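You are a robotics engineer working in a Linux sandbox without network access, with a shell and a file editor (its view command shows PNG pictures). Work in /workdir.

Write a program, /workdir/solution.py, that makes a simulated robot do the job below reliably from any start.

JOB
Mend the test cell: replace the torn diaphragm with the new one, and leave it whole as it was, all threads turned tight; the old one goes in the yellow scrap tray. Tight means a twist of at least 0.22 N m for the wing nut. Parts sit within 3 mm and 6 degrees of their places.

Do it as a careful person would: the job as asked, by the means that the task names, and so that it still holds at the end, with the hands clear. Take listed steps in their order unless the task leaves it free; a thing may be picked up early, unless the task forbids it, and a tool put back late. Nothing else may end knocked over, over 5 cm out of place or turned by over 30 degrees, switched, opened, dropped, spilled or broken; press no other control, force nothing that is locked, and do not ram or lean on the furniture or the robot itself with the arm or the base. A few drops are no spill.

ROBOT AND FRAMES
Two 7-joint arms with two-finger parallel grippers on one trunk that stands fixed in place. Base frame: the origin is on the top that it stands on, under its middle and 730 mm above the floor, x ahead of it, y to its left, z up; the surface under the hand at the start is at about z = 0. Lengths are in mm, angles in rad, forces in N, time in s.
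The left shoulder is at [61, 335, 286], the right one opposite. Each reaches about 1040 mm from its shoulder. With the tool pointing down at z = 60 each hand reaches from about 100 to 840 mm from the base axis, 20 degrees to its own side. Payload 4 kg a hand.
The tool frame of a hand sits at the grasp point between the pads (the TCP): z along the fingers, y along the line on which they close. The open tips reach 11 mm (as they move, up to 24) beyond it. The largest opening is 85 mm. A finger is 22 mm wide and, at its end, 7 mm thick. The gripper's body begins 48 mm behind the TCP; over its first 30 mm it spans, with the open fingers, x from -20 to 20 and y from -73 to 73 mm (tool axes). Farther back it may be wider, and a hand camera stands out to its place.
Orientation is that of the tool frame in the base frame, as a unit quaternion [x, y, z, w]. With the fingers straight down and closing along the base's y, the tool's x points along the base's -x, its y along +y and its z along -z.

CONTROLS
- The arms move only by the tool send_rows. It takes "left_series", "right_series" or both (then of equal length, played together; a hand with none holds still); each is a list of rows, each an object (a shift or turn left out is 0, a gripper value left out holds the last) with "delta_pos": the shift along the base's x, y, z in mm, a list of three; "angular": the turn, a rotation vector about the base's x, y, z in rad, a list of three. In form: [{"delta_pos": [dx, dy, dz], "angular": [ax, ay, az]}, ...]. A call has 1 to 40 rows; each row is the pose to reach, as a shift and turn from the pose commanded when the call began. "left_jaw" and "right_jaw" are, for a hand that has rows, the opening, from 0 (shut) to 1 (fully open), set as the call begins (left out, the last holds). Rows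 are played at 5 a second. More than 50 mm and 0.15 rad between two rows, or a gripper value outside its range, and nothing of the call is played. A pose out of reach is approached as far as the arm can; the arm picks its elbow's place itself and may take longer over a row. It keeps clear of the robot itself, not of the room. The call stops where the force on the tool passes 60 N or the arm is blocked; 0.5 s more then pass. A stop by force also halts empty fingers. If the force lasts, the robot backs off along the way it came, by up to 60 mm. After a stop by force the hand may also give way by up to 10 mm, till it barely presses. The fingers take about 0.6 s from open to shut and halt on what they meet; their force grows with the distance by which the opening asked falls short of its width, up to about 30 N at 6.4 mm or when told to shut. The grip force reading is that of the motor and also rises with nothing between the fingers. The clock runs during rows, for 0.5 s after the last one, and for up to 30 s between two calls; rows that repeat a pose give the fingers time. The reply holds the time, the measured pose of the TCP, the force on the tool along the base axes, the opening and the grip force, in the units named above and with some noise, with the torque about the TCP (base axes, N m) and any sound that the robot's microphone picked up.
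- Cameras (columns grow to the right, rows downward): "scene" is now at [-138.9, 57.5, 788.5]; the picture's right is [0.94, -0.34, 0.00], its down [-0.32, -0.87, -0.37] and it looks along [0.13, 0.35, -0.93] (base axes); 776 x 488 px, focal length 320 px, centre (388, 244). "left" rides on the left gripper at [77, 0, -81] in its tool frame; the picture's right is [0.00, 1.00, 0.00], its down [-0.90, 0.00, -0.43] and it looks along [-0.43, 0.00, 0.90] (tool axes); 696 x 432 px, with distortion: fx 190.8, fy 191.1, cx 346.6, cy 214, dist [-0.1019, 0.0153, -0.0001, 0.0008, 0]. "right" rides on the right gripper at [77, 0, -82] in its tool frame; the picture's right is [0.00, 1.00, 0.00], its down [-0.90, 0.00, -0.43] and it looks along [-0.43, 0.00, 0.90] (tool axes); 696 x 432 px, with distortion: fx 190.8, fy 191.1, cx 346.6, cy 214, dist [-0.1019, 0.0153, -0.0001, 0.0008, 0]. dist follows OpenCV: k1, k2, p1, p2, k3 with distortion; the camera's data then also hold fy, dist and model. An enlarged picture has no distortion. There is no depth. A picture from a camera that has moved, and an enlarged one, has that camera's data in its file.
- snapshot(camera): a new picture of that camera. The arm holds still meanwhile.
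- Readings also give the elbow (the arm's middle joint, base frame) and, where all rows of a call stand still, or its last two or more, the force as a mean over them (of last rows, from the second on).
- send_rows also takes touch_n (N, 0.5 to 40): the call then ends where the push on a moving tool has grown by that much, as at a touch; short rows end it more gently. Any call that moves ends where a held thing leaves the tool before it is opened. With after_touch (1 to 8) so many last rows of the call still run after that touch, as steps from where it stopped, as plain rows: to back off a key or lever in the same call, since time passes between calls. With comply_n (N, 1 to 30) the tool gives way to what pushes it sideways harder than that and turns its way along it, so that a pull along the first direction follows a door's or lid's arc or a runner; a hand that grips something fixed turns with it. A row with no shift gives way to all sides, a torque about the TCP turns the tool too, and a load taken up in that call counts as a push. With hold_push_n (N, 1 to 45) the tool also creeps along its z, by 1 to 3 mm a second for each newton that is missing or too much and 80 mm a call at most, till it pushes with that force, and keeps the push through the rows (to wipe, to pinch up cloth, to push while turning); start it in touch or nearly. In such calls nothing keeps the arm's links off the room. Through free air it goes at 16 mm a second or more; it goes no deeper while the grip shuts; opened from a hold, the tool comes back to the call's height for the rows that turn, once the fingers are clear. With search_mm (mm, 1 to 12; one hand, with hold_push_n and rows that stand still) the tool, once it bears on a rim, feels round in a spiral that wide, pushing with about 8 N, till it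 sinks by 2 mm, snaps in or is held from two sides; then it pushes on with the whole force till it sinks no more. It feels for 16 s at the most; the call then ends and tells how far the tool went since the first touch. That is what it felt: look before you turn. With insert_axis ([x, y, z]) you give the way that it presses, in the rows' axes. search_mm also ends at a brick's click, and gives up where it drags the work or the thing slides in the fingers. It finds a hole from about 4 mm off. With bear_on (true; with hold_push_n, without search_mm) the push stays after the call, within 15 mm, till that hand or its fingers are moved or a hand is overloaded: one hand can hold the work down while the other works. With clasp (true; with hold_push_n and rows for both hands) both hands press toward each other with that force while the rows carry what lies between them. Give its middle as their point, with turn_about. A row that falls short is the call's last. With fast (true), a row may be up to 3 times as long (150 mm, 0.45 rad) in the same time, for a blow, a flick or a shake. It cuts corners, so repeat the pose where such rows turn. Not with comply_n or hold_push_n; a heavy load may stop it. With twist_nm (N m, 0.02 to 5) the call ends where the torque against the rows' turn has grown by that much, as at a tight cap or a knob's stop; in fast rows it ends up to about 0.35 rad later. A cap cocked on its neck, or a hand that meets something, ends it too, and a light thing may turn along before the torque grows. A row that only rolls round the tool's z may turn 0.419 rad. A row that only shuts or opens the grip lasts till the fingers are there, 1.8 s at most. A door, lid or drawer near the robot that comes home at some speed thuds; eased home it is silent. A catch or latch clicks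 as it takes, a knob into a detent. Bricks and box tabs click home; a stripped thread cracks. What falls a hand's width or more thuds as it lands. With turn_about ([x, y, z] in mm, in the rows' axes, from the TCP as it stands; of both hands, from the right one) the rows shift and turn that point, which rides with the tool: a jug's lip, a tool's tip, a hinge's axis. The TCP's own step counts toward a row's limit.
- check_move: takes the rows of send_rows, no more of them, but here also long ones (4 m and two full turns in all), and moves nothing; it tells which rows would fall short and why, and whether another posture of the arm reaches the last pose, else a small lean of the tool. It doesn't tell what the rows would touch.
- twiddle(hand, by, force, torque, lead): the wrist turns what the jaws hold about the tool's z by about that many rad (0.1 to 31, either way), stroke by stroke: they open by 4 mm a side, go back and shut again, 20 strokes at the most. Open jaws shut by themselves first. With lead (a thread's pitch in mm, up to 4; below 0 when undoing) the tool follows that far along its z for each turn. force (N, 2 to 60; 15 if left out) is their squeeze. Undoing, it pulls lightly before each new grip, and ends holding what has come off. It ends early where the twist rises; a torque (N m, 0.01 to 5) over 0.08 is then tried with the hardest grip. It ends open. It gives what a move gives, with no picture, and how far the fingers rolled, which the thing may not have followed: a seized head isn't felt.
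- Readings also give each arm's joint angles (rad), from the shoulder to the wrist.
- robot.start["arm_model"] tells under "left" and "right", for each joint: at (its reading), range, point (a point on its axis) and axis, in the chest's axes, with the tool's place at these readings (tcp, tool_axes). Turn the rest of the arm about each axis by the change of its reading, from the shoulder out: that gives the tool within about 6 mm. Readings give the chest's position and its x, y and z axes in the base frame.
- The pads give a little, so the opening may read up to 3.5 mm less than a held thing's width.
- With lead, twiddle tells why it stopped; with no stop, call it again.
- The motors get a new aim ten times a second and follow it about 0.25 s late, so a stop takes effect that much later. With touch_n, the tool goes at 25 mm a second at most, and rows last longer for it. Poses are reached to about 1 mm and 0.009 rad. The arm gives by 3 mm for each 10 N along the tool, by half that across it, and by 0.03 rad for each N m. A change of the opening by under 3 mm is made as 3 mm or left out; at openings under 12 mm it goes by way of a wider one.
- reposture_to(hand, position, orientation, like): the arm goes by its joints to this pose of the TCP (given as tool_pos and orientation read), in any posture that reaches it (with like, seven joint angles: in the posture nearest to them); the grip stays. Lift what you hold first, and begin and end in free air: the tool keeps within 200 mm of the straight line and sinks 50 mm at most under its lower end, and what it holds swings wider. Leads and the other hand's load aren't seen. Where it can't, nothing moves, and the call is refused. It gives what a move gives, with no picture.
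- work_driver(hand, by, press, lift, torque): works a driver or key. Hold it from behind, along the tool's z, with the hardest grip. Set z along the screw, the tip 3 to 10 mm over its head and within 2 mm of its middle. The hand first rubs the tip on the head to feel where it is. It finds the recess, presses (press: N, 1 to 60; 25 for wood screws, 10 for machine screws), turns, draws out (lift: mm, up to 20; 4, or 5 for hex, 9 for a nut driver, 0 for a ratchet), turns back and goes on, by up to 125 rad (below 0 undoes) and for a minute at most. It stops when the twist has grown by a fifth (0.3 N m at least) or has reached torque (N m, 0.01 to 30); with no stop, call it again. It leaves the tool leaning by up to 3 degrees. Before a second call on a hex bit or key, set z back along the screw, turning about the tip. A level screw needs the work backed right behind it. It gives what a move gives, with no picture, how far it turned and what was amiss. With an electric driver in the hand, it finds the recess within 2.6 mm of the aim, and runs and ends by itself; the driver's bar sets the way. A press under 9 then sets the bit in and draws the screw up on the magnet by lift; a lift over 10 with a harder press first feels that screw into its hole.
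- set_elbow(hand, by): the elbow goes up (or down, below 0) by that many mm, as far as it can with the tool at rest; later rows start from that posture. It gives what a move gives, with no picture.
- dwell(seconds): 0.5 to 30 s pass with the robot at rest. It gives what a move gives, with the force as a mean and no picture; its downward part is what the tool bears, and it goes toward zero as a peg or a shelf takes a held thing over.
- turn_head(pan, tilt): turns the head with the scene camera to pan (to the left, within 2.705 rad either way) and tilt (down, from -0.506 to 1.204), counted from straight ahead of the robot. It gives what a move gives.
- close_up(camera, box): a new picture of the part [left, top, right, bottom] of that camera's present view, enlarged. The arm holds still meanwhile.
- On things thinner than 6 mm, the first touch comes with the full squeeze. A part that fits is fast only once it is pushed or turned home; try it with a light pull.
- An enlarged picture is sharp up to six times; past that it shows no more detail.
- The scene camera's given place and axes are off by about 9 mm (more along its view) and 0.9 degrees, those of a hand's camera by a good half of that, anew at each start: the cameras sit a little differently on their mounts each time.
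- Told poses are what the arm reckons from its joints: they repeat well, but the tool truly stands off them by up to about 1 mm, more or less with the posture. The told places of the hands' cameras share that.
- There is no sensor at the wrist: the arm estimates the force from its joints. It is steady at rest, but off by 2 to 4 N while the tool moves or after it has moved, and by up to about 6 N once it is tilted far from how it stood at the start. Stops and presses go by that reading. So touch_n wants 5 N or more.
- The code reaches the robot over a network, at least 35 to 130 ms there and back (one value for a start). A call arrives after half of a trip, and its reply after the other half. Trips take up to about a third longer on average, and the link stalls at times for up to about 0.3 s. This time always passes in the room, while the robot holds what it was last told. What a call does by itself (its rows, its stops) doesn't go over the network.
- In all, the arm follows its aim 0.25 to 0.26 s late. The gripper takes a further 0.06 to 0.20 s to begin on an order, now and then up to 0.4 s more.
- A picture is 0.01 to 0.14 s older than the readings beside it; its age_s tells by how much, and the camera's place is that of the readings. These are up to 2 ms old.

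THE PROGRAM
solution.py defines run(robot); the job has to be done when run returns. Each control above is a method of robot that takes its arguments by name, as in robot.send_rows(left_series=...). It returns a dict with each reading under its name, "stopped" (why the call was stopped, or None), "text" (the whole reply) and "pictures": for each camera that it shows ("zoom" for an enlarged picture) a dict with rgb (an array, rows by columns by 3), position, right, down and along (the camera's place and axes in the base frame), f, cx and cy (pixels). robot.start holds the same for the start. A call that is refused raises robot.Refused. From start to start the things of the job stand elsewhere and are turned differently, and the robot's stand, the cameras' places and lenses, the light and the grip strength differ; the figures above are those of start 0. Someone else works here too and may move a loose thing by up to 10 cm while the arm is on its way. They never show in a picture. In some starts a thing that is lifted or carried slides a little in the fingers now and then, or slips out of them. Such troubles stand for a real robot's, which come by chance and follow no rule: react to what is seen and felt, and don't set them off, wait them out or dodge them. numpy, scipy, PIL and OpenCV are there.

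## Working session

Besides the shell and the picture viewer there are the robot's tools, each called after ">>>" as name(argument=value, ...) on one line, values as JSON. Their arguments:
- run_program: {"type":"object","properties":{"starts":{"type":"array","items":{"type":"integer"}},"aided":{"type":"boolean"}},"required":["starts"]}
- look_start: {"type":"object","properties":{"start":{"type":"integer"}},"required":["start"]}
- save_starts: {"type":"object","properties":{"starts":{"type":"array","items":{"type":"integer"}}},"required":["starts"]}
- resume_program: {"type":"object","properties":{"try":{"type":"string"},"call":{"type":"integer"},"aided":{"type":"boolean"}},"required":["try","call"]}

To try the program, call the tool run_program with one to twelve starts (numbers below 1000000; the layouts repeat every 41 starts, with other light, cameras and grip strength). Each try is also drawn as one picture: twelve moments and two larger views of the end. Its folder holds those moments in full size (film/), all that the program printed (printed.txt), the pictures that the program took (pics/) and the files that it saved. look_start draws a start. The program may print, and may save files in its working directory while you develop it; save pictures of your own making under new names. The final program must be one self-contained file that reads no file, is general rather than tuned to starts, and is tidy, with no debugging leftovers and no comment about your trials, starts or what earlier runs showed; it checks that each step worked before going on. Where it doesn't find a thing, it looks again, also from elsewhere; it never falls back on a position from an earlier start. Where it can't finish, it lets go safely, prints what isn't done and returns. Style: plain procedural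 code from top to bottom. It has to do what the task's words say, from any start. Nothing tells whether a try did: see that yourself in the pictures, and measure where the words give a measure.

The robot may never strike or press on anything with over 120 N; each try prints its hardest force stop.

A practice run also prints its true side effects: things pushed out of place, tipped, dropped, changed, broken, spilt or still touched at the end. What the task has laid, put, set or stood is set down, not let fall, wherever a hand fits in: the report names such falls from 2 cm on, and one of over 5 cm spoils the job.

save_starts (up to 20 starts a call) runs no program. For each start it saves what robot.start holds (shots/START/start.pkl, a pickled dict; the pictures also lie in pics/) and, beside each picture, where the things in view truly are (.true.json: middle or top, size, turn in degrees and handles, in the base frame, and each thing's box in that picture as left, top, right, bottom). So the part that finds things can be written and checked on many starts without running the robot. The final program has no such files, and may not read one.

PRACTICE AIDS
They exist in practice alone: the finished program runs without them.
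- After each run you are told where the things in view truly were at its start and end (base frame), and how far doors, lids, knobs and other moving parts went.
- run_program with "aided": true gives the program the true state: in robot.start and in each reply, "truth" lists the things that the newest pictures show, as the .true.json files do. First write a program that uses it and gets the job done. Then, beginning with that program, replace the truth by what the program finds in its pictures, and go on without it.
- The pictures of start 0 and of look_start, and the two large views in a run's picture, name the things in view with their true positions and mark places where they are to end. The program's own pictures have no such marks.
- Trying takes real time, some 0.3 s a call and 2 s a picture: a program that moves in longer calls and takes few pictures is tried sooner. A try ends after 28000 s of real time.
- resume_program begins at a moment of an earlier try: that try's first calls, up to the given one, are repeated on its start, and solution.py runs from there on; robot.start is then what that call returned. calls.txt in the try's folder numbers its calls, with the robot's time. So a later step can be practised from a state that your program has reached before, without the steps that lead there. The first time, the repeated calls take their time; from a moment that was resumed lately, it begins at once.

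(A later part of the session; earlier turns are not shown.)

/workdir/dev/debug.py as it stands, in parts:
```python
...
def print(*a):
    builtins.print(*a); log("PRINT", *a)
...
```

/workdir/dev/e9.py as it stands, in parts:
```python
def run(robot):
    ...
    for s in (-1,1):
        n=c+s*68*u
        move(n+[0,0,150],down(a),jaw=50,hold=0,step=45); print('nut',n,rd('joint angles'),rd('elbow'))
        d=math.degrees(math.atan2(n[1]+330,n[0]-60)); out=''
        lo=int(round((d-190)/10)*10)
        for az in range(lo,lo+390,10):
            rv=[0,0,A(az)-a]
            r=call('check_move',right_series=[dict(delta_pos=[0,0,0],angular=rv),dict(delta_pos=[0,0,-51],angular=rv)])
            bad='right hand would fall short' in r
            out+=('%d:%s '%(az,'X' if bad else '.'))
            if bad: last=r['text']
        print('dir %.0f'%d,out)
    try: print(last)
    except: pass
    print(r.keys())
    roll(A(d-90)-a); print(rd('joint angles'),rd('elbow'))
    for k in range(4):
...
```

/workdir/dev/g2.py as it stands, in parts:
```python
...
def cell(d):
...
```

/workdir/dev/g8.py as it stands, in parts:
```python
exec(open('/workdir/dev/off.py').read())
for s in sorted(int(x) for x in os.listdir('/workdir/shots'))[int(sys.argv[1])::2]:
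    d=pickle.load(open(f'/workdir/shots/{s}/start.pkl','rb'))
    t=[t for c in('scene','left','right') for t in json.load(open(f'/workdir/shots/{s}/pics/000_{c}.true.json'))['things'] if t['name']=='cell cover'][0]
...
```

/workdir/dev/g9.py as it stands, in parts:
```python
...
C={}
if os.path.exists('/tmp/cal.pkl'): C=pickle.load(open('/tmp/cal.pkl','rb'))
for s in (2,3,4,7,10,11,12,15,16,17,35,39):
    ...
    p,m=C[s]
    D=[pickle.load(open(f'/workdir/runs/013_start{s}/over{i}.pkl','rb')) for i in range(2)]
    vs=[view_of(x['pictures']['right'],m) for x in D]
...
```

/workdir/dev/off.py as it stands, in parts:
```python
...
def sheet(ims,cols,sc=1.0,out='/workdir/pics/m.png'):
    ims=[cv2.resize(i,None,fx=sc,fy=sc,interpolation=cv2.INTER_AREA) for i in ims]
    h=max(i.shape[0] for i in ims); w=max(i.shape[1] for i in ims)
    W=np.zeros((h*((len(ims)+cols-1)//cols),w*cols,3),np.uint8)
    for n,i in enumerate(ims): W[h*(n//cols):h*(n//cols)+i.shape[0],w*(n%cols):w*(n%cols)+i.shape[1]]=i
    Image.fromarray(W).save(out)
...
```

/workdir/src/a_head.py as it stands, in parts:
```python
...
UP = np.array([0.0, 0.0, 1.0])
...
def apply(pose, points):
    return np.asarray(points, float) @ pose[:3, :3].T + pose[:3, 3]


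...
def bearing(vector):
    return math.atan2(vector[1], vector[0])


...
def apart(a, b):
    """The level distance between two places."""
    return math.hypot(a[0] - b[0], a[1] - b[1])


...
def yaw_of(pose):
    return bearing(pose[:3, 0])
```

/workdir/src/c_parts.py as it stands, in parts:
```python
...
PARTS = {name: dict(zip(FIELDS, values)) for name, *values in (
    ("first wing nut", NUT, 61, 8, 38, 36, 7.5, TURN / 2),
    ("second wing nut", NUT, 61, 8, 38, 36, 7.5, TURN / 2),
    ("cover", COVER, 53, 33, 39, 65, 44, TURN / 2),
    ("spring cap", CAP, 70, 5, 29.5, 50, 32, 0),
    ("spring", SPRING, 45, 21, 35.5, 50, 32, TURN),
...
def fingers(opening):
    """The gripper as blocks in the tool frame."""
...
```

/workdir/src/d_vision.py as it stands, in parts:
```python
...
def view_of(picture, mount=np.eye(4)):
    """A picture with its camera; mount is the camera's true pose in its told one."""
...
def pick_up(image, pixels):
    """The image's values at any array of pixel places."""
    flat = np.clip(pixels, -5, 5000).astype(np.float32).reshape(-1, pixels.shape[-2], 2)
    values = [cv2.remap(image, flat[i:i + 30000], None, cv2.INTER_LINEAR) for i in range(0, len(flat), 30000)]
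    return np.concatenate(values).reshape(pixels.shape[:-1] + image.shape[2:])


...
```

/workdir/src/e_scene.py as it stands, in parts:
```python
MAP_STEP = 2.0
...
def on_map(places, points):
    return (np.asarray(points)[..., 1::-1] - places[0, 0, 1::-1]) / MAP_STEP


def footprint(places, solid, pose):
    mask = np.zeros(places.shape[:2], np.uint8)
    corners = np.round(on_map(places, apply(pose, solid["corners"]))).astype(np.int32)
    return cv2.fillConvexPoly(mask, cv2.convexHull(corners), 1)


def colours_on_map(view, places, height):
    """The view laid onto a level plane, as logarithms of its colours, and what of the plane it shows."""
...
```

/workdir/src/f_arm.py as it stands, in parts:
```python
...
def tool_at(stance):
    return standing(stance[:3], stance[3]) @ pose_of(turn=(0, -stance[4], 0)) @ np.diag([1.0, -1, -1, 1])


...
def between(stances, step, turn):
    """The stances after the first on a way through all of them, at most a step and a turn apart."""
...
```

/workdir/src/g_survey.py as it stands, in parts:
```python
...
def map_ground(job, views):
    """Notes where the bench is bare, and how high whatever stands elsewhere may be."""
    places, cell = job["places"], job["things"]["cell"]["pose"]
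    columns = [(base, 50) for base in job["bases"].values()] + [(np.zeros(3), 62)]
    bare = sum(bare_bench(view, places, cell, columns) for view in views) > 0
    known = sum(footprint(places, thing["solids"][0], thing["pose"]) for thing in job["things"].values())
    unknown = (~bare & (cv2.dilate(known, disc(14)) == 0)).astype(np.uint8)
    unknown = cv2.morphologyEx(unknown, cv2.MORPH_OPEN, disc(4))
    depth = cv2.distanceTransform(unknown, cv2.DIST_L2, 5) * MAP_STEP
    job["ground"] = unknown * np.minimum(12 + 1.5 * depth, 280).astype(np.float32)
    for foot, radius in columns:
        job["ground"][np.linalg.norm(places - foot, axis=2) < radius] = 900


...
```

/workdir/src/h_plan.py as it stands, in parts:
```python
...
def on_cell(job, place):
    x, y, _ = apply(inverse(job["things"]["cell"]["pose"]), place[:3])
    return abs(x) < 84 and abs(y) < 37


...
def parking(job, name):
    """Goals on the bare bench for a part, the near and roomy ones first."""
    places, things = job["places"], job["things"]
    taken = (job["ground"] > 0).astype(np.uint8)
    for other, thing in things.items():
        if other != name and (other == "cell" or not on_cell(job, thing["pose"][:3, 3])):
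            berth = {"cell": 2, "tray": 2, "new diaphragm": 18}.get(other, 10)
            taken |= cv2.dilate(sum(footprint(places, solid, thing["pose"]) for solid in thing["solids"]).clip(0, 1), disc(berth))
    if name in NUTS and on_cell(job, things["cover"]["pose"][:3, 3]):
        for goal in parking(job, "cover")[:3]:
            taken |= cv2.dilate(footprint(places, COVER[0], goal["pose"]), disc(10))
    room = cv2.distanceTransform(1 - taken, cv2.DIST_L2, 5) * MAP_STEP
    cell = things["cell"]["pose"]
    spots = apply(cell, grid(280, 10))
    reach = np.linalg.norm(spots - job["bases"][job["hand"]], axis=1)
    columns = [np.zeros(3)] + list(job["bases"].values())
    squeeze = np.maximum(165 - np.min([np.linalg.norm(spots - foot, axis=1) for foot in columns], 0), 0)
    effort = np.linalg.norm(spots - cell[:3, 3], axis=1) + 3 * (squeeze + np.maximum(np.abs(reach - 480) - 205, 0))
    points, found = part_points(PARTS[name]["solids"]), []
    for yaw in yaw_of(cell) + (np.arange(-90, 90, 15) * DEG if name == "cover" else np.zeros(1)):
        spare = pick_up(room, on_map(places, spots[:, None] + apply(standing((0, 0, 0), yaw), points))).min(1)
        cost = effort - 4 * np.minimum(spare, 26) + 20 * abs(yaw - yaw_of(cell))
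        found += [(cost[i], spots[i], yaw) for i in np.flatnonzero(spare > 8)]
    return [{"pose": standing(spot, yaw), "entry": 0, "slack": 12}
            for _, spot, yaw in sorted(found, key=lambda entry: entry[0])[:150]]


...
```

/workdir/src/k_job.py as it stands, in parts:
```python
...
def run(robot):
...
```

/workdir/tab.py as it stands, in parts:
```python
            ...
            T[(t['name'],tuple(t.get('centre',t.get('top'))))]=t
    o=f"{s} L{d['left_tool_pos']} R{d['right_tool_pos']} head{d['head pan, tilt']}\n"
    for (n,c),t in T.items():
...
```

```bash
    """Keeps track of the carried part; tells whether it is still in the fingers."""
    thing = job["things"][name]
    thing["pose"] = tool_pose(job) @ job["held"][1]
    if not holds(job, name):
        print(f"The {name} has slipped out of the fingers.")
        thing["pose"] = standing(thing["pose"][:3, 3] * (1, 1, 0), yaw_of(thing["pose"]))
        job["held"] = None
    return job["held"] is not None


def pick(job, name, goals_of):
    """Takes a part and lifts it clear; tells whether it came."""
    stance = come_over(job, name, goals_of)
    if reach_down(job, stance):
        settle(job, stance)
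        send(job, STILL * 3, 0)
        if holds(job, name):
            note_grip(job, name)
            rise(job, hover(job, name, stance)[2])
            return still_held(job, name)
    send(job, STILL * 2, PARTS[name]["opening"])
    rise(job, hover(job, name, stance)[2])
    return False


def look_in_hand(job, name):
    """Measures how the held part sits in the fingers."""
    part, tool, held = PARTS[name], tool_pose(job), job["held"][1]
    middle, radius = middle_of(job, name)
    view = take_view(job, middle, radius + 14)
    squashed = tool @ np.diag([1, min(1.0, reading(job, "opening") / part["width"]), 1, 1])
    pads = tool @ pose_of(PAD * UP)
    expected = squashed @ pose_of((0, -held[1, 3], 0)) @ held
    spin = 0.03 * bool(part["period"])
    pose, quality = refine(view, part["solids"], expected, [], [1, 0.3, 0.1, 0, 0.004, spin], frame=pads)
    tilted = [nudged(expected, np.r_[0, 0, 0, 0, tilt, 0], pads) for tilt in np.arange(-20, 21, 4) * DEG]
    for start in search(view, part["solids"], tilted, [], grid(12, 1, tool[:3, 0], tool[:3, 2]), 1, count=2, gap=1.5):
        other, better = refine(view, part["solids"], start, [], [2, 0.3, 2, 0, 0.06, spin], frame=pads)
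        if better > max(quality + 0.06, GOOD_FIT):
            pose, quality = other, better
    if quality > GOOD_FIT:
        job["held"] = (name, inverse(squashed) @ pose)
    return quality > GOOD_FIT


def lower_onto(job, name, goal, azimuth):
    """Feels the held part down onto a goal; tells whether it got all the way."""
    stance = placing_stance(job["held"][1], goal["pose"][:3, 3], azimuth)
    rings = ((0, 1), (0.8, 6), (1.7, 8)) if goal["entry"] else ((0, 1),)
    for shift in [radius * heading(azimuth + i * TURN / count) for radius, count in rings for i in range(count)]:
        ready = stance + np.r_[shift + (goal["entry"] + 4) * UP, 0, 0]
        rise(job, ready[2])
        if not glide(job, ready, step=30) or not still_held(job, name):
            return False
        settle(job, ready)
        for force in (6, 10):
            press_down(job, stance[2] - 5, force)
            if not still_held(job, name):
                return False
            if stance_now(job)[2] < stance[2] + 1.6:
                return True
    return False


def bring(job, name, goals_of):
    """Carries the held part to one of its goals and down onto it, still gripped; gives that goal."""
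    goals = goals_of(job, name)
    for _ in range(4):
        plan = plan_placing(job, name, skyline(job, name), job["held"][1], stance_now(job), goals)
        if plan is None:
            return None
        goal, azimuth = plan
        above = hover(job, name, placing_stance(job["held"][1], goal["pose"][:3, 3], azimuth))
        there = travel(job, above)
        if not still_held(job, name):
            return None
        if there:
            look_in_hand(job, name)
            if name == "cover":
                upright = tool_at(placing_stance(job["held"][1], UP, azimuth)) @ job["held"][1]
                azimuth += wrap(yaw_of(goal["pose"]) - yaw_of(upright), TURN / 2)
            if lower_onto(job, name, goal, azimuth):
                return goal
            rise(job, above[2])
            if job["held"] is None:
                return None
        if len(goals) > 1:
            goals = [other for other in goals if apart(other["pose"][:3, 3], goal["pose"][:3, 3]) > 12]
    return None


def release(job, name, goal):
    """Lets a part go on its goal and draws the hand up; tells whether the part is then seen there."""
    thing, stance = job["things"][name], stance_now(job)
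    send(job, STILL * 3, PARTS[name]["opening"])
    job["held"] = None
    thing["pose"] = standing((*thing["pose"][:2, 3], goal["pose"][2, 3]), yaw_of(thing["pose"]))
    rise(job, hover(job, name, stance)[2])
    return locate(job, name) and apart(thing["pose"][:3, 3], goal["pose"][:3, 3]) < goal["slack"]


def park_held(job):
    """Sets whatever is held down on the bench."""
    name = job["held"][0]
    goal = bring(job, name, parking)
    if goal:
        release(job, name, goal)


def carry(job, name, goals_of):
    """Moves a part onto one of its goals."""
    for _ in range(5):
        if job["held"] or pick(job, name, goals_of):
            goal = bring(job, name, goals_of)
            if goal and release(job, name, goal):
                return
            if job["held"]:
                park_held(job)
    raise Trouble(f"the {name} could not be set in place")


EOF
cat > src/j_nuts.py <<'EOF'
# ----------------------------------------------------------- the wing nuts

STUD_TIP = 68.0
ROLL_OPENING = 46


def stroke_start(job, name):
    """The lower end of half a turn of azimuths that the hand can roll through over a nut's stud."""
    if name not in job["strokes"]:
        place = apply(seat_of(job, name), PARTS[name]["grip"] * UP)
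        maps, points = skyline(job, name), hand_points(ROLL_OPENING)
        for turn in np.array([-20, -40, 0, -60, -80, -100, 20, 40]) * DEG * SIDES[job["hand"]]:
            low = arm_bearing(job, place) + turn - TURN / 4
            ends = [np.r_[place, azimuth, 0] for azimuth in (low - 0.25, low + TURN / 2 + 0.25)]
            way = [hover(job, name, ends[0]), ends[0], ends[1], ends[0]]
            if passable(job, maps, points, way) and reachable(job, way):
                job["strokes"][name] = low
                break
        else:
            raise Trouble(f"the hand can't turn the {name}")
    return job["strokes"][name]


def wings_azimuth(job, name):
    low = stroke_start(job, name)
    return low + (yaw_of(job["things"][name]["pose"]) - low) % (TURN / 2)


def reach_nut(job, name):
    """Brings the open jaws round the wings of a nut on its stud."""
    over = hover(job, name, grip_stance(job, name, stroke_start(job, name) + TURN / 4, 0))
    for turn in (0, -0.8, 0.8, 0):
        if travel(job, over + (0, 0, 0, turn, 0), PARTS[name]["opening"]) and locate(job, name, 3):
            stance = grip_stance(job, name, wings_azimuth(job, name), 0)
            stance[:2] = seat_of(job, name)[:2, 3]
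            if travel(job, at_height(stance, over[2])) and reach_down(job, stance):
                return
    raise Trouble(f"the {name} was not found on its stud")


def turn_nut(job, name, angle, sink=0.0, **options):
    """Shuts the jaws on the wings and rolls them along the thread; tells whether the roll was stopped."""
    thing, before = job["things"][name], stance_now(job)[3]
    rows = straight_rows((PITCH * angle / TURN - sink) * UP, angle)
    if reading(job, "opening") > 20:
        rows = STILL * 3 + rows
    stopped = send(job, rows + rows[-1:] * (abs(angle) < 0.2), 0, **options)
    turned = stance_now(job)[3] - before
    thing["pose"] = standing(thing["pose"][:3, 3] + PITCH * turned / TURN * UP, before + turned)
    if not 4 < reading(job, "opening") < 24:
        raise Trouble(f"the jaws missed the wings of the {name}")
    return stopped or abs(turned - angle) > 0.1


def roll_back(job, name, azimuth):
    """Opens the jaws and rolls them to the next grip on the wings."""
    goal = np.r_[seat_of(job, name)[:2, 3], grip_stance(job, name, 0, 0)[2], azimuth, 0]
    for wait in (2, 0):
        change = goal - stance_now(job)
        if wait or not arrived(job, goal, 1.5):
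            send(job, STILL * wait + straight_rows(change[:3], change[3]), ROLL_OPENING)
    if reading(job, "elbow")[2] < 440:
        keep_elbow_up(job)
    if not (arrived(job, goal) or glide(job, goal)):
        raise Trouble(f"the hand can't roll over the {name}")


def comes_off(job):
    """Pulls lightly on the gripped nut; tells whether it follows, and else takes the pull back."""
    before = stance_now(job)[2]
    send(job, straight_rows(4 * UP, step=2) + straight_rows(4 * UP))
    if stance_now(job)[2] > before + 2.6:
        return True
    send(job, straight_rows(-4 * UP))
    return False


def unscrew(job, name):
    """Turns a nut off its stud and lifts it."""
    reach_nut(job, name)
    low, thing = stroke_start(job, name), job["things"][name]
    for _ in range(24):
        turn_nut(job, name, max(low + TURN / 2 - stance_now(job)[3], 0.05))
        if thing["pose"][2, 3] > STUD_TIP - 1.5 and comes_off(job):
            now = stance_now(job)
            thing["pose"] = standing(now[:3] - PARTS[name]["grip"] * UP, now[3])
            note_grip(job, name)
            rise(job, hover(job, name, now)[2])
            still_held(job, name)
            return
        roll_back(job, name, stance_now(job)[3] - TURN / 2)
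    raise Trouble(f"the {name} doesn't come off")


def on_stud(job, name):
    pose = shifted(seat_of(job, name), (STUD_TIP - PARTS[name]["seat"]) * UP)
    return [{"pose": pose, "entry": 1, "slack": 2.5, "azimuths": [stroke_start(job, name) + TURN / 2]}]


def start_thread(job, name):
    """Sets a nut on its stud and turns it till a pull shows that the thread has taken."""
    thing, low = job["things"][name], stroke_start(job, name)
    for _ in range(5):
        if not ((job["held"] or pick(job, name, on_stud)) and bring(job, name, on_stud)):
            continue
        thing["pose"] = on_stud(job, name)[0]["pose"]
        for stroke in range(4):
            if stroke:
                press_down(job, stance_now(job)[2] - 7, 6)
                thing["pose"] = on_stud(job, name)[0]["pose"]
                roll_back(job, name, stance_now(job)[3] + TURN / 2)
            turn_nut(job, name, low - stance_now(job)[3], sink=1.5, twist_nm=0.5)
            if not comes_off(job):
                job["held"] = None
                return
        thing["pose"] = standing(stance_now(job)[:3] - PARTS[name]["grip"] * UP, stance_now(job)[3])
        note_grip(job, name)
    raise Trouble(f"the {name} doesn't take the thread")


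def feels_tight(job, name):
    """Turns the gripped nut on in small steps; tells whether the twist then stands far over the one asked for."""
    for _ in range(10):
        if reading(job, "ft_torque")[2] > 0.7 or (reading(job, "ft_torque")[2] > 0.5 and reading(job, "opening") > 8.6):
            return True
        turn_nut(job, name, -0.035)
    return False


def run_down(job, name, height=None):
    """Turns a started nut down to a height of its foot, or else till it is tight."""
    thing, low = job["things"][name], stroke_start(job, name)
    for _ in range(24):
        if height and thing["pose"][2, 3] < height:
            return
        if stance_now(job)[3] < low + 0.15:
            roll_back(job, name, stance_now(job)[3] + TURN / 2)
        if turn_nut(job, name, low - stance_now(job)[3], twist_nm=0.45) or reading(job, "opening") > 8.6:
            if feels_tight(job, name):
                job["tight"][name] = thing["pose"][2, 3]
                thing["pose"] = standing(seat_of(job, name)[:3, 3], yaw_of(thing["pose"]))
                return
    raise Trouble(f"the {name} doesn't come tight")


def leave_nut(job, name):
    send(job, STILL * 3, PARTS[name]["opening"])
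    rise(job, hover(job, name, stance_now(job))[2])


EOF
cat > src/k_job.py <<'EOF'
# ----------------------------------------------------------------- the job

def check_tray(job):
    """Looks once more where the tray stands."""
    for view in itertools.chain([take_view(job)], lookouts(job)):
        pose = spot_by_colour(job, "tray", [view])
        if pose is not None:
            job["things"]["tray"]["pose"] = pose
            return
    raise Trouble("the tray was not found")


def open_cell(job):
    for name in NUTS:
        unscrew(job, name)
        carry(job, name, parking)
    for name in STACK:
        carry(job, name, parking)


def scrap_torn(job):
    carry(job, "torn diaphragm", in_tray)


def fit_new(job):
    carry(job, "new diaphragm", seat)


def close_cell(job):
    for name in reversed(STACK):
        carry(job, name, seat)


def tighten_nuts(job):
    """Runs the first nut nearly home, then tightens the second, the first and the second again."""
    first, second = NUTS
    for name, height in ((first, PARTS[first]["seat"] + 1.6), (second, None)):
        start_thread(job, name)
        run_down(job, name, height)
        leave_nut(job, name)
    for name in (first, second):
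        reach_nut(job, name)
        run_down(job, name)
        leave_nut(job, name)
        if not locate(job, name, 3):
            raise Trouble(f"the {name} doesn't sit on the cover")


def clear_away(job):
    """Sets down what is still held, lets go and lifts the hand away."""
    if job["held"]:
        park_held(job)
    if job["held"]:
        while stance_now(job)[2] > 25 and not press_down(job, 20, 8):
            pass
    send(job, STILL * 3, max(reading(job, "opening"), min(85, reading(job, "opening") + 20)))
    rise(job, 220)


def run(robot):
    start = robot.start
    job = {"robot": robot, "readings": dict(start), "hand": "right", "mount": np.eye(4), "things": {},
           "held": None, "strokes": {}, "tight": {},
           "bases": {hand: np.array([*start["arm_model"][hand]["point"][0][:2], 0.0]) for hand in SIDES}}
    steps = [("find the things", survey), ("open the cell", open_cell),
             ("put the torn diaphragm in the tray", scrap_torn), ("fit the new diaphragm", fit_new),
             ("put the cell together", close_cell), ("tighten the wing nuts", tighten_nuts)]
    try:
        while steps:
            steps[0][1](job)
            steps.pop(0)
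        print("The test cell is mended and the torn diaphragm lies in the tray.")
    except (Trouble, robot.Refused) as trouble:
        print(f"Stopped: {trouble}. Not done: {'; '.join(what for what, _ in steps)}.")
    try:
        clear_away(job)
    except (Trouble, robot.Refused) as trouble:
        print(f"The hand could not be cleared away: {trouble}.")
EOF
python3 - <<'EOF'
s=open('/workdir/src/e_scene.py').read()
s=s.replace('< THR)','< 8)')
s=s.replace('''    shown &= past_the_robot(view, places, columns)
''','''    shown &= past_the_robot(view, places, columns)
    eye = view["pose"][:3, 3]
    corners = apply(cell, np.concatenate([solid["corners"] for solid in CLOSED_CELL]))
    shadow = {"corners": eye + (corners - eye) * eye[2] / (eye[2] - corners[:, 2:])}
    shown &= footprint(places, shadow, np.eye(4)) == 0
''')
open('/workdir/src/e_scene.py','w').write(s)
EOF
cat > dev/debug.py <<'EOF'


# ======================= development wrapper =======================
import builtins, pickle, traceback, time as _time
np.set_printoptions(precision=2, suppress=True, linewidth=200)
_L = open("log.txt", "w"); _S = {"n": 0, "depth": 0, "job": None, "checks": 0, "view": None, "q": []}
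def log(*a):
    builtins.print(" " * _S["depth"], *a, file=_L); _L.flush()
def print(*a):
    builtins.print(*a); log("PRINT", *a)
_TN = {"first wing nut": "wing nut", "second wing nut": "wing nut", "cover": "cell cover", "tray": "scrap tray"}
class _Robot:
    def __init__(s, r): s.r = r; s.start = r.start; s.Refused = r.Refused
    def __getattr__(s, name):
        def f(**k):
            _S["n"] += 1
            try: r = getattr(s.r, name)(**k)
            except s.r.Refused as x:
                log("#%d REFUSED" % _S["n"], name, x); raise
            h = _S["job"]["hand"] if _S["job"] else "right"
            if name == "check_move":
                _S["checks"] += 1
            elif name in ("send_rows", "set_elbow"):
                extra = [l for l in r["text"].split("\n") if not l.startswith(("left", "right", "chest", "head", "time"))]
                y = Rotation.from_quat(r[h + "_orientation"]).as_matrix()
                log("  #%d %s t%.0f" % (_S["n"], name[:4] + str(len(k.get(h + "_series", []))), r["time"]), np.array(r[h + "_tool_pos"]), "az%.1f" % ((bearing(y[:, 1]) / DEG + 270) % 360 - 180),
                    "F", r[h + "_wrist_force"], "Tz", r[h + "_ft_torque"][2], "o", r[h + "_opening"], "e%.0f j3 %.2f j7 %.2f" % (r[h + "_elbow"][2], r[h + "_joint angles"][2], r[h + "_joint angles"][6]),
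                    {a: b for a, b in k.items() if a in ("touch_n", "twist_nm")} or "", " ".join(extra)[:150])
            if "truth" in r and r.get("pictures"): _S["truth"] = r["truth"]
            return r
        return f
def _truth(job, name, pose):
    out = []
    for t in _S.get("truth") or []:
        if t["name"] == _TN.get(name, name):
            sol = job["things"][name]["solids"]
            c = apply(pose, max(s["corners"][:, 2].max() for s in sol) / 2 * UP)
            d = c - np.array(t["centre"])
            out.append((float(np.linalg.norm(d)), "err %s yaw %.1f true %s tilt %s/%.1f" % (d, yaw_of(pose) / DEG, t.get("yaw"), t.get("tilt"), tilt_of(pose) / DEG)))
    return min(out)[1] if out else ""
def _state(job):
    return {k: v for k, v in job.items() if k not in ("robot", "readings", "lens", "places", "ground")} | {"readings": {k: v for k, v in job["readings"].items() if k != "pictures"}}
def _trace(name):
    f = globals()[name]
    def g(job, *a, **k):
        _S["job"] = job
        label = [x for x in a if isinstance(x, str)] + [x.__name__ for x in a if callable(x)]
        if name in ("carry", "unscrew", "start_thread", "reach_nut", "locate", "look_in_hand", "clear_away"):
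            pickle.dump(_state(job) | {"truth": _S.get("truth")}, open("s%04d_%s.pkl" % (_S["n"], name), "wb"))
        c0, t0 = _S["checks"], _time.process_time(); _S["q"] = []
        if name not in ("locate", "look_in_hand", "plan_taking", "stroke_start", "comes_off", "spot_by_colour"): log(">", name, label, "#%d" % _S["n"])
        _S["depth"] += 1
        try: r = f(job, *a, **k)
        finally: _S["depth"] -= 1
        more = ""
        if name in ("locate", "look_in_hand"):
            pose = job["things"][a[0]]["pose"] if name == "locate" else tool_pose(job) @ job["held"][1]
            more = "q %s at %s %s" % (_S["q"], pose[:3, 3] if name == "locate" else job["held"][1][:3, 3], _truth(job, a[0], pose))
        if name == "cell_seen_from_above": more = "q %s" % _S["q"]
        if name == "survey":
            pickle.dump({k: job[k] for k in ("lens", "places", "ground")}, open("maps.pkl", "wb"))
            more = str({n: (job["things"][n]["pose"][:3, 3], round(yaw_of(job["things"][n]["pose"]) / DEG, 1)) for n in ("cell", "tray", "new diaphragm")}) + str(job["mount"][:3, 3])
        if name == "run_down": more = str(job["tight"])
        show = r if isinstance(r, (bool, np.bool_, float, tuple)) and name != "measure_cell" else (r["pose"][:3, 3] if isinstance(r, dict) else r is not None)
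        if name != "stroke_start" or _S["checks"] > c0:
            log("<", name, label, "#%d" % _S["n"], show, more, "checks %d cpu %.1f" % (_S["checks"] - c0, _time.process_time() - t0))
        return r
    globals()[name] = g
for _n in ("survey cell_seen_from_above measure_cell carry pick bring release lower_onto locate look_in_hand plan_taking unscrew stroke_start "
           "reach_nut comes_off start_thread run_down feels_tight clear_away park_held").split(): _trace(_n)
_refine = refine
def refine(*a, **k):
    r = _refine(*a, **k); _S["q"].append(round(r[1], 2)); return r
_calibrate = calibrate
def calibrate(*a):
    r = _calibrate(*a); log("residual", r[2], len(a[0])); return r
_run = run
def run(robot):
    try: _run(_Robot(robot))
    except Exception:
        log(traceback.format_exc()); raise
EOF
cat > dev/build.sh <<'EOF'
#!/bin/bash
# build.sh [debug [extra.py]]
cd /workdir
python3 - "$@" <<'PY'
import glob,sys
s="\n\n\n".join(open(f).read().strip("\n") for f in sorted(glob.glob("src/[a-z]_*.py")))+"\n"
if len(sys.argv)>1: s+=open("dev/debug.py").read()
for x in sys.argv[2:]: s+=open(x).read()
open("solution.py","w").write(s)
PY
python3 -c "import ast;ast.parse(open('/workdir/solution.py').read())"; wc -l solution.py
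EOF
chmod +x dev/build.sh; sed -i 's/\[a-e\]_/[a-z]_/' dev/off.py; dev/build.sh debug; python3 -m pyflakes solution.py 2>&1 | head; head -5 runs/013_start2/calls.txt; cat dev/e9.py | grep -n check_move
```

```text
1511 solution.py
python3.13: No module named pyflakes
1 1.2 s send_rows
2 2.2 s send_rows
3 6.0 s send_rows
4 10.1 s send_rows
5 11.5 s send_rows
32:            r=call('check_move',right_series=[dict(delta_pos=[0,0,0],angular=rv),dict(delta_pos=[0,0,-51],angular=rv)])
```

```bash
cd /workdir; cat > dev/mock.py <<'EOF'
exec(open('/workdir/dev/off.py').read())
C=pickle.load(open('/tmp/cal.pkl','rb'))
class Mock:
    class Refused(Exception): pass
    def __init__(s,st): s.start=st; s.T=None; s.o=85; s.az=0; s.n=0; s.c=0; s.rows=0
    def rep(s,stop=None):
        j7=s.az-bearing(s.T[:3,3]-(60,-330,0))
        return {'right_tool_pos':s.T[:3,3].tolist(),'right_orientation':Rotation.from_matrix(s.T[:3,:3]).as_quat().tolist(),'right_opening':s.o,'right_joint angles':[0]*6+[j7],'right_elbow':[0,0,600],'right_ft_torque':[0,0,1],'stopped':stop}
    def send_rows(s,right_series,right_jaw=None,**k):
        assert len(right_series)<=40; s.n+=1; s.rows+=len(right_series)
        r=right_series[-1]; a=np.array(r.get('angular',[0,0,0.])); s.T=s.T.copy()
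        s.T[:3,:3]=Rotation.from_rotvec(a).as_matrix()@s.T[:3,:3]; s.T[:3,3]+=r['delta_pos']; s.az+=a[2]
        if right_jaw is not None: s.o=max(right_jaw*85,PARTS[cur[0]]['width'] if right_jaw==0 else 0)
        if k.get('touch_n') in(6,10): s.T[2,3]+=5; return s.rep('t')
        if k.get('twist_nm') and JOB['things'][cur[0]]['pose'][2,3]<61.3: return s.rep('t')
        return s.rep()
    def check_move(s,right_series):
        assert len(right_series)<=40; s.c+=1
        for r in right_series:
            T=s.T.copy(); T[:3,:3]=Rotation.from_rotvec(r['angular']).as_matrix()@T[:3,:3]; T[:3,3]+=r['delta_pos']
            if not 240<apart(apply(T,-310*UP),(60,-330))<720 or apart(apply(T,-150*UP),(60,330))<130: return {'right hand would fall short':1}
        return {}
cur=[None]
def locate(job,name,reach=0): cur[0]=name; return True
def look_in_hand(job,name): return True
def comes_off(job): return JOB['things'][cur[0]]['pose'][2,3]>68.1
def check_tray(job): pass
ims=[]
for s in [int(x) for x in sys.argv[1:]] or (2,3,4,7,10,11,12,15,16,17,35,39):
    p,m=C[s]; t0=time.time()
    D=[pickle.load(open(f'/workdir/runs/013_start{s}/over{i}.pkl','rb')) for i in range(2)]
    vs=[view_of(x['pictures']['right'],m) for x in D]
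    for v,x in zip(vs,D):
        T=np.eye(4); T[:3,3],T[:3,:3]=x['tool'][:2]; v['fingers']=[(fingers(85),T)]
    R=Mock(pickle.load(open(f'/workdir/shots/{s}/start.pkl','rb'))); R.T=T; R.az=yaw_of(T)
    def find_cell(job):
        global JOB; JOB=job; job['readings'].update(R.rep())
    measure_cell=lambda job,g:(p,vs)
    _st=scrap_torn; snap={}
    def scrap_torn(job):
        snap.update({k:dict(v) for k,v in job['things'].items()}); _st(job)
    run(R); scrap_torn=_st
    print(s,R.n,R.c,R.rows,round(time.time()-t0,1))
    job=JOB; places=job['places']
    c,sh=colours_on_map(vs[1],places,0); c0,sh0=colours_on_map(vs[0],places,0)
    im=np.where(sh[...,None],np.exp(c)-15,np.exp(c0)-15).clip(0,255)
    im[job['ground']>0]=im[job['ground']>0]*.6+[0,0,90]
    for n,t in (snap or job['things']).items():
        if n not in('cell','tray'):
            for so in t['solids']: im[footprint(places,so,t['pose'])>0]=(255,0,0) if 'dia' in n else (0,160+10*len(n)%90,0)
    ims.append(np.ascontiguousarray(im.astype(np.uint8)[::-1,::-1][50:-50,50:-50]))
sheet(ims,4,1.0)
EOF
python3 dev/mock.py; wc -l src/*
```

```text
   75 src/a_head.py
   93 src/b_shapes.py
   79 src/c_parts.py
  182 src/d_vision.py
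  125 src/e_scene.py
  152 src/f_arm.py
  133 src/g_survey.py
  142 src/h_plan.py
  219 src/i_handle.py
  150 src/j_nuts.py
   78 src/k_job.py
 1428 totalTraceback (most recent call last):
  File "/workdir/dev/mock.py", line 42, in <module>
    run(R); scrap_torn=_st
    ~~~^^^
  File "/workdir/src/k_job.py", line 70, in run
    steps[0][1](job)
    ~~~~~~~~~~~^^^^^
  File "/workdir/src/k_job.py", line 15, in open_cell
    unscrew(job, name)
    ~~~~~~~^^^^^^^^^^^
  File "/workdir/src/j_nuts.py", line 80, in unscrew
    reach_nut(job, name)
    ~~~~~~~~~^^^^^^^^^^^
  File "/workdir/src/j_nuts.py", line 31, in reach_nut
    over = hover(job, name, grip_stance(job, name, stroke_start(job, name) + TURN / 4, 0))
                                                   ~~~~~~~~~~~~^^^^^^^^^^^
  File "/workdir/src/j_nuts.py", line 11, in stroke_start
    maps, points = skyline(job, name), hand_points(ROLL_OPENING)
                   ~~~~~~~^^^^^^^^^^^
  File "/workdir/src/h_plan.py", line 29, in skyline
    for each in maps[on_cell(job, thing["pose"][:3, 3]):]:
                ~~~~^^^^^^^^^^^^^^^^^^^^^^^^^^^^^^^^^^^^^
TypeError: slice indices must be integers or None or have an __index__ method
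```

```bash
cd /workdir; sed -i 's/    return abs(x) < 84 and abs(y) < 37/    return bool(abs(x) < 84 and abs(y) < 37)/' src/h_plan.py; python3 dev/mock.py 2>&1 | tail -30
```

```text
Traceback (most recent call last):
  File "/workdir/dev/mock.py", line 42, in <module>
    run(R); scrap_torn=_st
    ~~~^^^
  File "/workdir/src/k_job.py", line 70, in run
    steps[0][1](job)
    ~~~~~~~~~~~^^^^^
  File "/workdir/src/k_job.py", line 15, in open_cell
    unscrew(job, name)
    ~~~~~~~^^^^^^^^^^^
  File "/workdir/src/j_nuts.py", line 83, in unscrew
    turn_nut(job, name, max(low + TURN / 2 - stance_now(job)[3], 0.05))
    ~~~~~~~~^^^^^^^^^^^^^^^^^^^^^^^^^^^^^^^^^^^^^^^^^^^^^^^^^^^^^^^^^^^
  File "/workdir/src/j_nuts.py", line 47, in turn_nut
    stopped = send(job, rows + rows[-1:] * (abs(angle) < 0.2), 0, **options)
                               ~~~~~~~~~~^~~~~~~~~~~~~~~~~~~~
TypeError: can't multiply sequence by non-int of type 'numpy.bool'
```

```bash
cd /workdir; sed -i 's/rows + rows\[-1:\] \* (abs(angle) < 0.2), 0/rows + (rows[-1:] if abs(angle) < 0.2 else []), 0/' src/j_nuts.py; python3 dev/mock.py 2>&1 | tail -30
```

```text
The test cell is mended and the torn diaphragm lies in the tray.
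2 277 111 1697 7.1
The test cell is mended and the torn diaphragm lies in the tray.
3 281 82 1820 7.2
The test cell is mended and the torn diaphragm lies in the tray.
4 282 48 1750 7.1
The test cell is mended and the torn diaphragm lies in the tray.
7 278 77 1710 7.2
Stopped: the hand can't turn the first wing nut. Not done: open the cell; put the torn diaphragm in the tray; fit the new diaphragm; put the cell together; tighten the wing nuts.
10 1 0 3 0.6
The test cell is mended and the torn diaphragm lies in the tray.
11 279 99 1727 8.9
Stopped: the hand can't turn the first wing nut. Not done: open the cell; put the torn diaphragm in the tray; fit the new diaphragm; put the cell together; tighten the wing nuts.
12 1 0 3 0.6
The test cell is mended and the torn diaphragm lies in the tray.
15 279 103 1762 6.8
The test cell is mended and the torn diaphragm lies in the tray.
16 279 81 1710 5.7
Stopped: the hand can't turn the first wing nut. Not done: open the cell; put the torn diaphragm in the tray; fit the new diaphragm; put the cell together; tighten the wing nuts.
17 1 0 3 0.5
Stopped: the hand can't turn the first wing nut. Not done: open the cell; put the torn diaphragm in the tray; fit the new diaphragm; put the cell together; tighten the wing nuts.
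35 1 0 3 0.5
The test cell is mended and the torn diaphragm lies in the tray.
39 278 85 1726 6.3
```

```bash
cd /workdir; cat > /tmp/t.py <<'EOF'
src=open('/workdir/dev/mock.py').read()
src=src.replace("ims=[]","""
_p=passable
def passable(job,maps,points,stances):
    r=_p(job,maps,points,stances)
    if not r:
        for stance in between(stances,25,.25):
            pl=apply(tool_at(stance),points); h=pick_up(maps[not on_cell(job, stance)], on_map(job["places"], pl)[None])[0]
            b=np.flatnonzero(pl[:,2]+1<h)
            if len(b): print(stance,points[b[0]],pl[b[0]],h[b[0]]); break
    return r
ims=[]""")
exec(src)
EOF
python3 /tmp/t.py 10 12 | head -20
```

```text
[107.46 178.1   99.     1.49   0.  ] [  96.12  -45.   -120.  ] [ 70.09 277.44 219.  ] 489.85092
[107.46 178.1   99.     1.39   0.  ] [  96.12  -45.   -120.  ] [ 80.84 280.85 219.  ] 900.0
[107.46 178.1   99.     1.36   0.  ] [  96.12  -45.   -120.  ] [ 83.95 281.6  219.  ] 570.49884
[107.46 178.1   99.     1.28   0.  ] [ 100.    -45.   -116.43] [ 93.   286.8  215.43] 384.60938
[107.46 178.1   99.     1.42   0.  ] [  96.12  -45.   -120.  ] [ 77.75 280.   219.  ] 735.4951
[107.46 178.1   99.     1.31   0.  ] [ 100.    -45.   -116.43] [ 89.72 286.32 215.43] 897.42303
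[107.46 178.1   99.     1.46   0.  ] [  96.12  -45.   -120.  ] [ 73.1  278.52 219.  ] 900.0
[107.46 178.1   99.     1.33   0.  ] [ 96.12 -45.   -70.  ] [ 87.09 282.27 169.  ] 206.75543
Stopped: the hand can't turn the first wing nut. Not done: open the cell; put the torn diaphragm in the tray; fit the new diaphragm; put the cell together; tighten the wing nuts.
10 1 0 3 0.5
[107.2  178.52  99.     1.49   0.  ] [  96.12  -45.   -120.  ] [ 69.77 277.83 219.  ] 838.44775
[107.2  178.52  99.     1.39   0.  ] [  96.12  -45.   -120.  ] [ 80.52 281.24 219.  ] 900.0
[107.2  178.52  99.     1.36   0.  ] [  96.12  -45.   -120.  ] [ 83.63 282.   219.  ] 625.8252
[107.2  178.52  99.     1.28   0.  ] [ 100.    -45.   -116.43] [ 92.68 287.21 215.43] 523.0741
[107.2  178.52  99.     1.42   0.  ] [  96.12  -45.   -120.  ] [ 77.43 280.39 219.  ] 900.0
[107.2  178.52  99.     1.31   0.  ] [ 96.12 -45.   -70.  ] [ 88.41 282.98 169.  ] 186.29622
[107.2  178.52  99.     1.46   0.  ] [  96.12  -45.   -120.  ] [ 72.78 278.92 219.  ] 900.0
[107.2  178.52  99.     1.33   0.  ] [  96.12  -45.   -120.  ] [ 86.76 282.67 219.  ] 315.7649
Stopped: the hand can't turn the first wing nut. Not done: open the cell; put the torn diaphragm in the tray; fit the new diaphragm; put the cell together; tighten the wing nuts.
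12 1 0 3 0.5
```

```bash
cd /workdir; sed -i 's/< radius\] = 900/< radius] = 160/' src/g_survey.py; python3 dev/mock.py 2>&1 | grep -v mended
```

```text
2 277 153 1721 8.9
3 281 94 1819 7.2
4 282 56 1751 6.6
7 278 77 1710 6.5
10 280 82 1793 6.3
11 280 78 1724 5.7
12 281 119 1781 6.5
15 279 138 1754 7.7
16 279 81 1710 6.5
17 280 82 1786 6.6
35 281 69 1745 5.6
39 278 85 1726 7.4
```

View /workdir/pics/m.png

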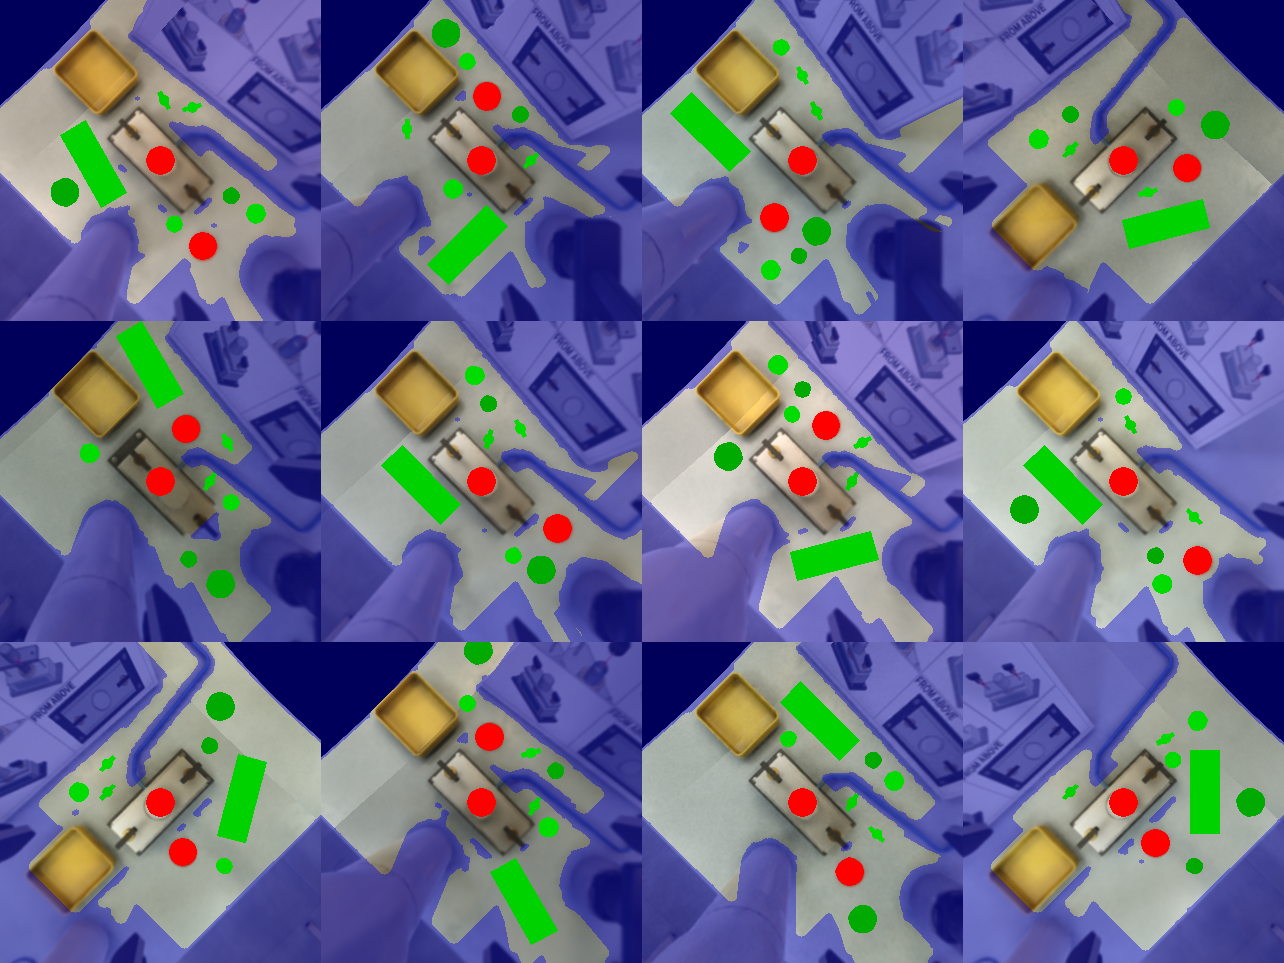

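```bash
cd /workdir; python3 - <<'EOF'
s=open('src/g_survey.py').read()
s=s.replace("12 + 1.5 * depth","12 + 2.5 * depth")
open('src/g_survey.py','w').write(s)
s=open('src/h_plan.py').read()
old=s[s.index("    columns = [np.zeros(3)] + list"):s.index("    points, found = part_points")]
new='''    elbow_room = cv2.distanceTransform((job["ground"] < 120).astype(np.uint8), cv2.DIST_L2, 5) * MAP_STEP
    squeeze = np.maximum(110 - pick_up(elbow_room, on_map(places, spots)[None])[0], 0)
    effort = np.linalg.norm(spots - cell[:3, 3], axis=1) + 3 * (squeeze + np.maximum(np.abs(reach - 480) - 215, 0))
'''
s=s.replace(old,new)
open('src/h_plan.py','w').write(s)
EOF
python3 dev/mock.py 2>&1 | grep -v mended; dev/build.sh debug
```

```text
2 278 130 1753 8.3
3 279 94 1758 6.6
4 279 108 1726 6.1
7 278 72 1709 6.2
10 277 121 1773 8.2
11 277 80 1750 5.6
12 280 87 1795 5.9
15 280 126 1761 6.0
16 280 77 1735 5.4
17 280 84 1837 5.8
35 280 146 1810 7.1
39 279 80 1736 6.0
1511 solution.py
```

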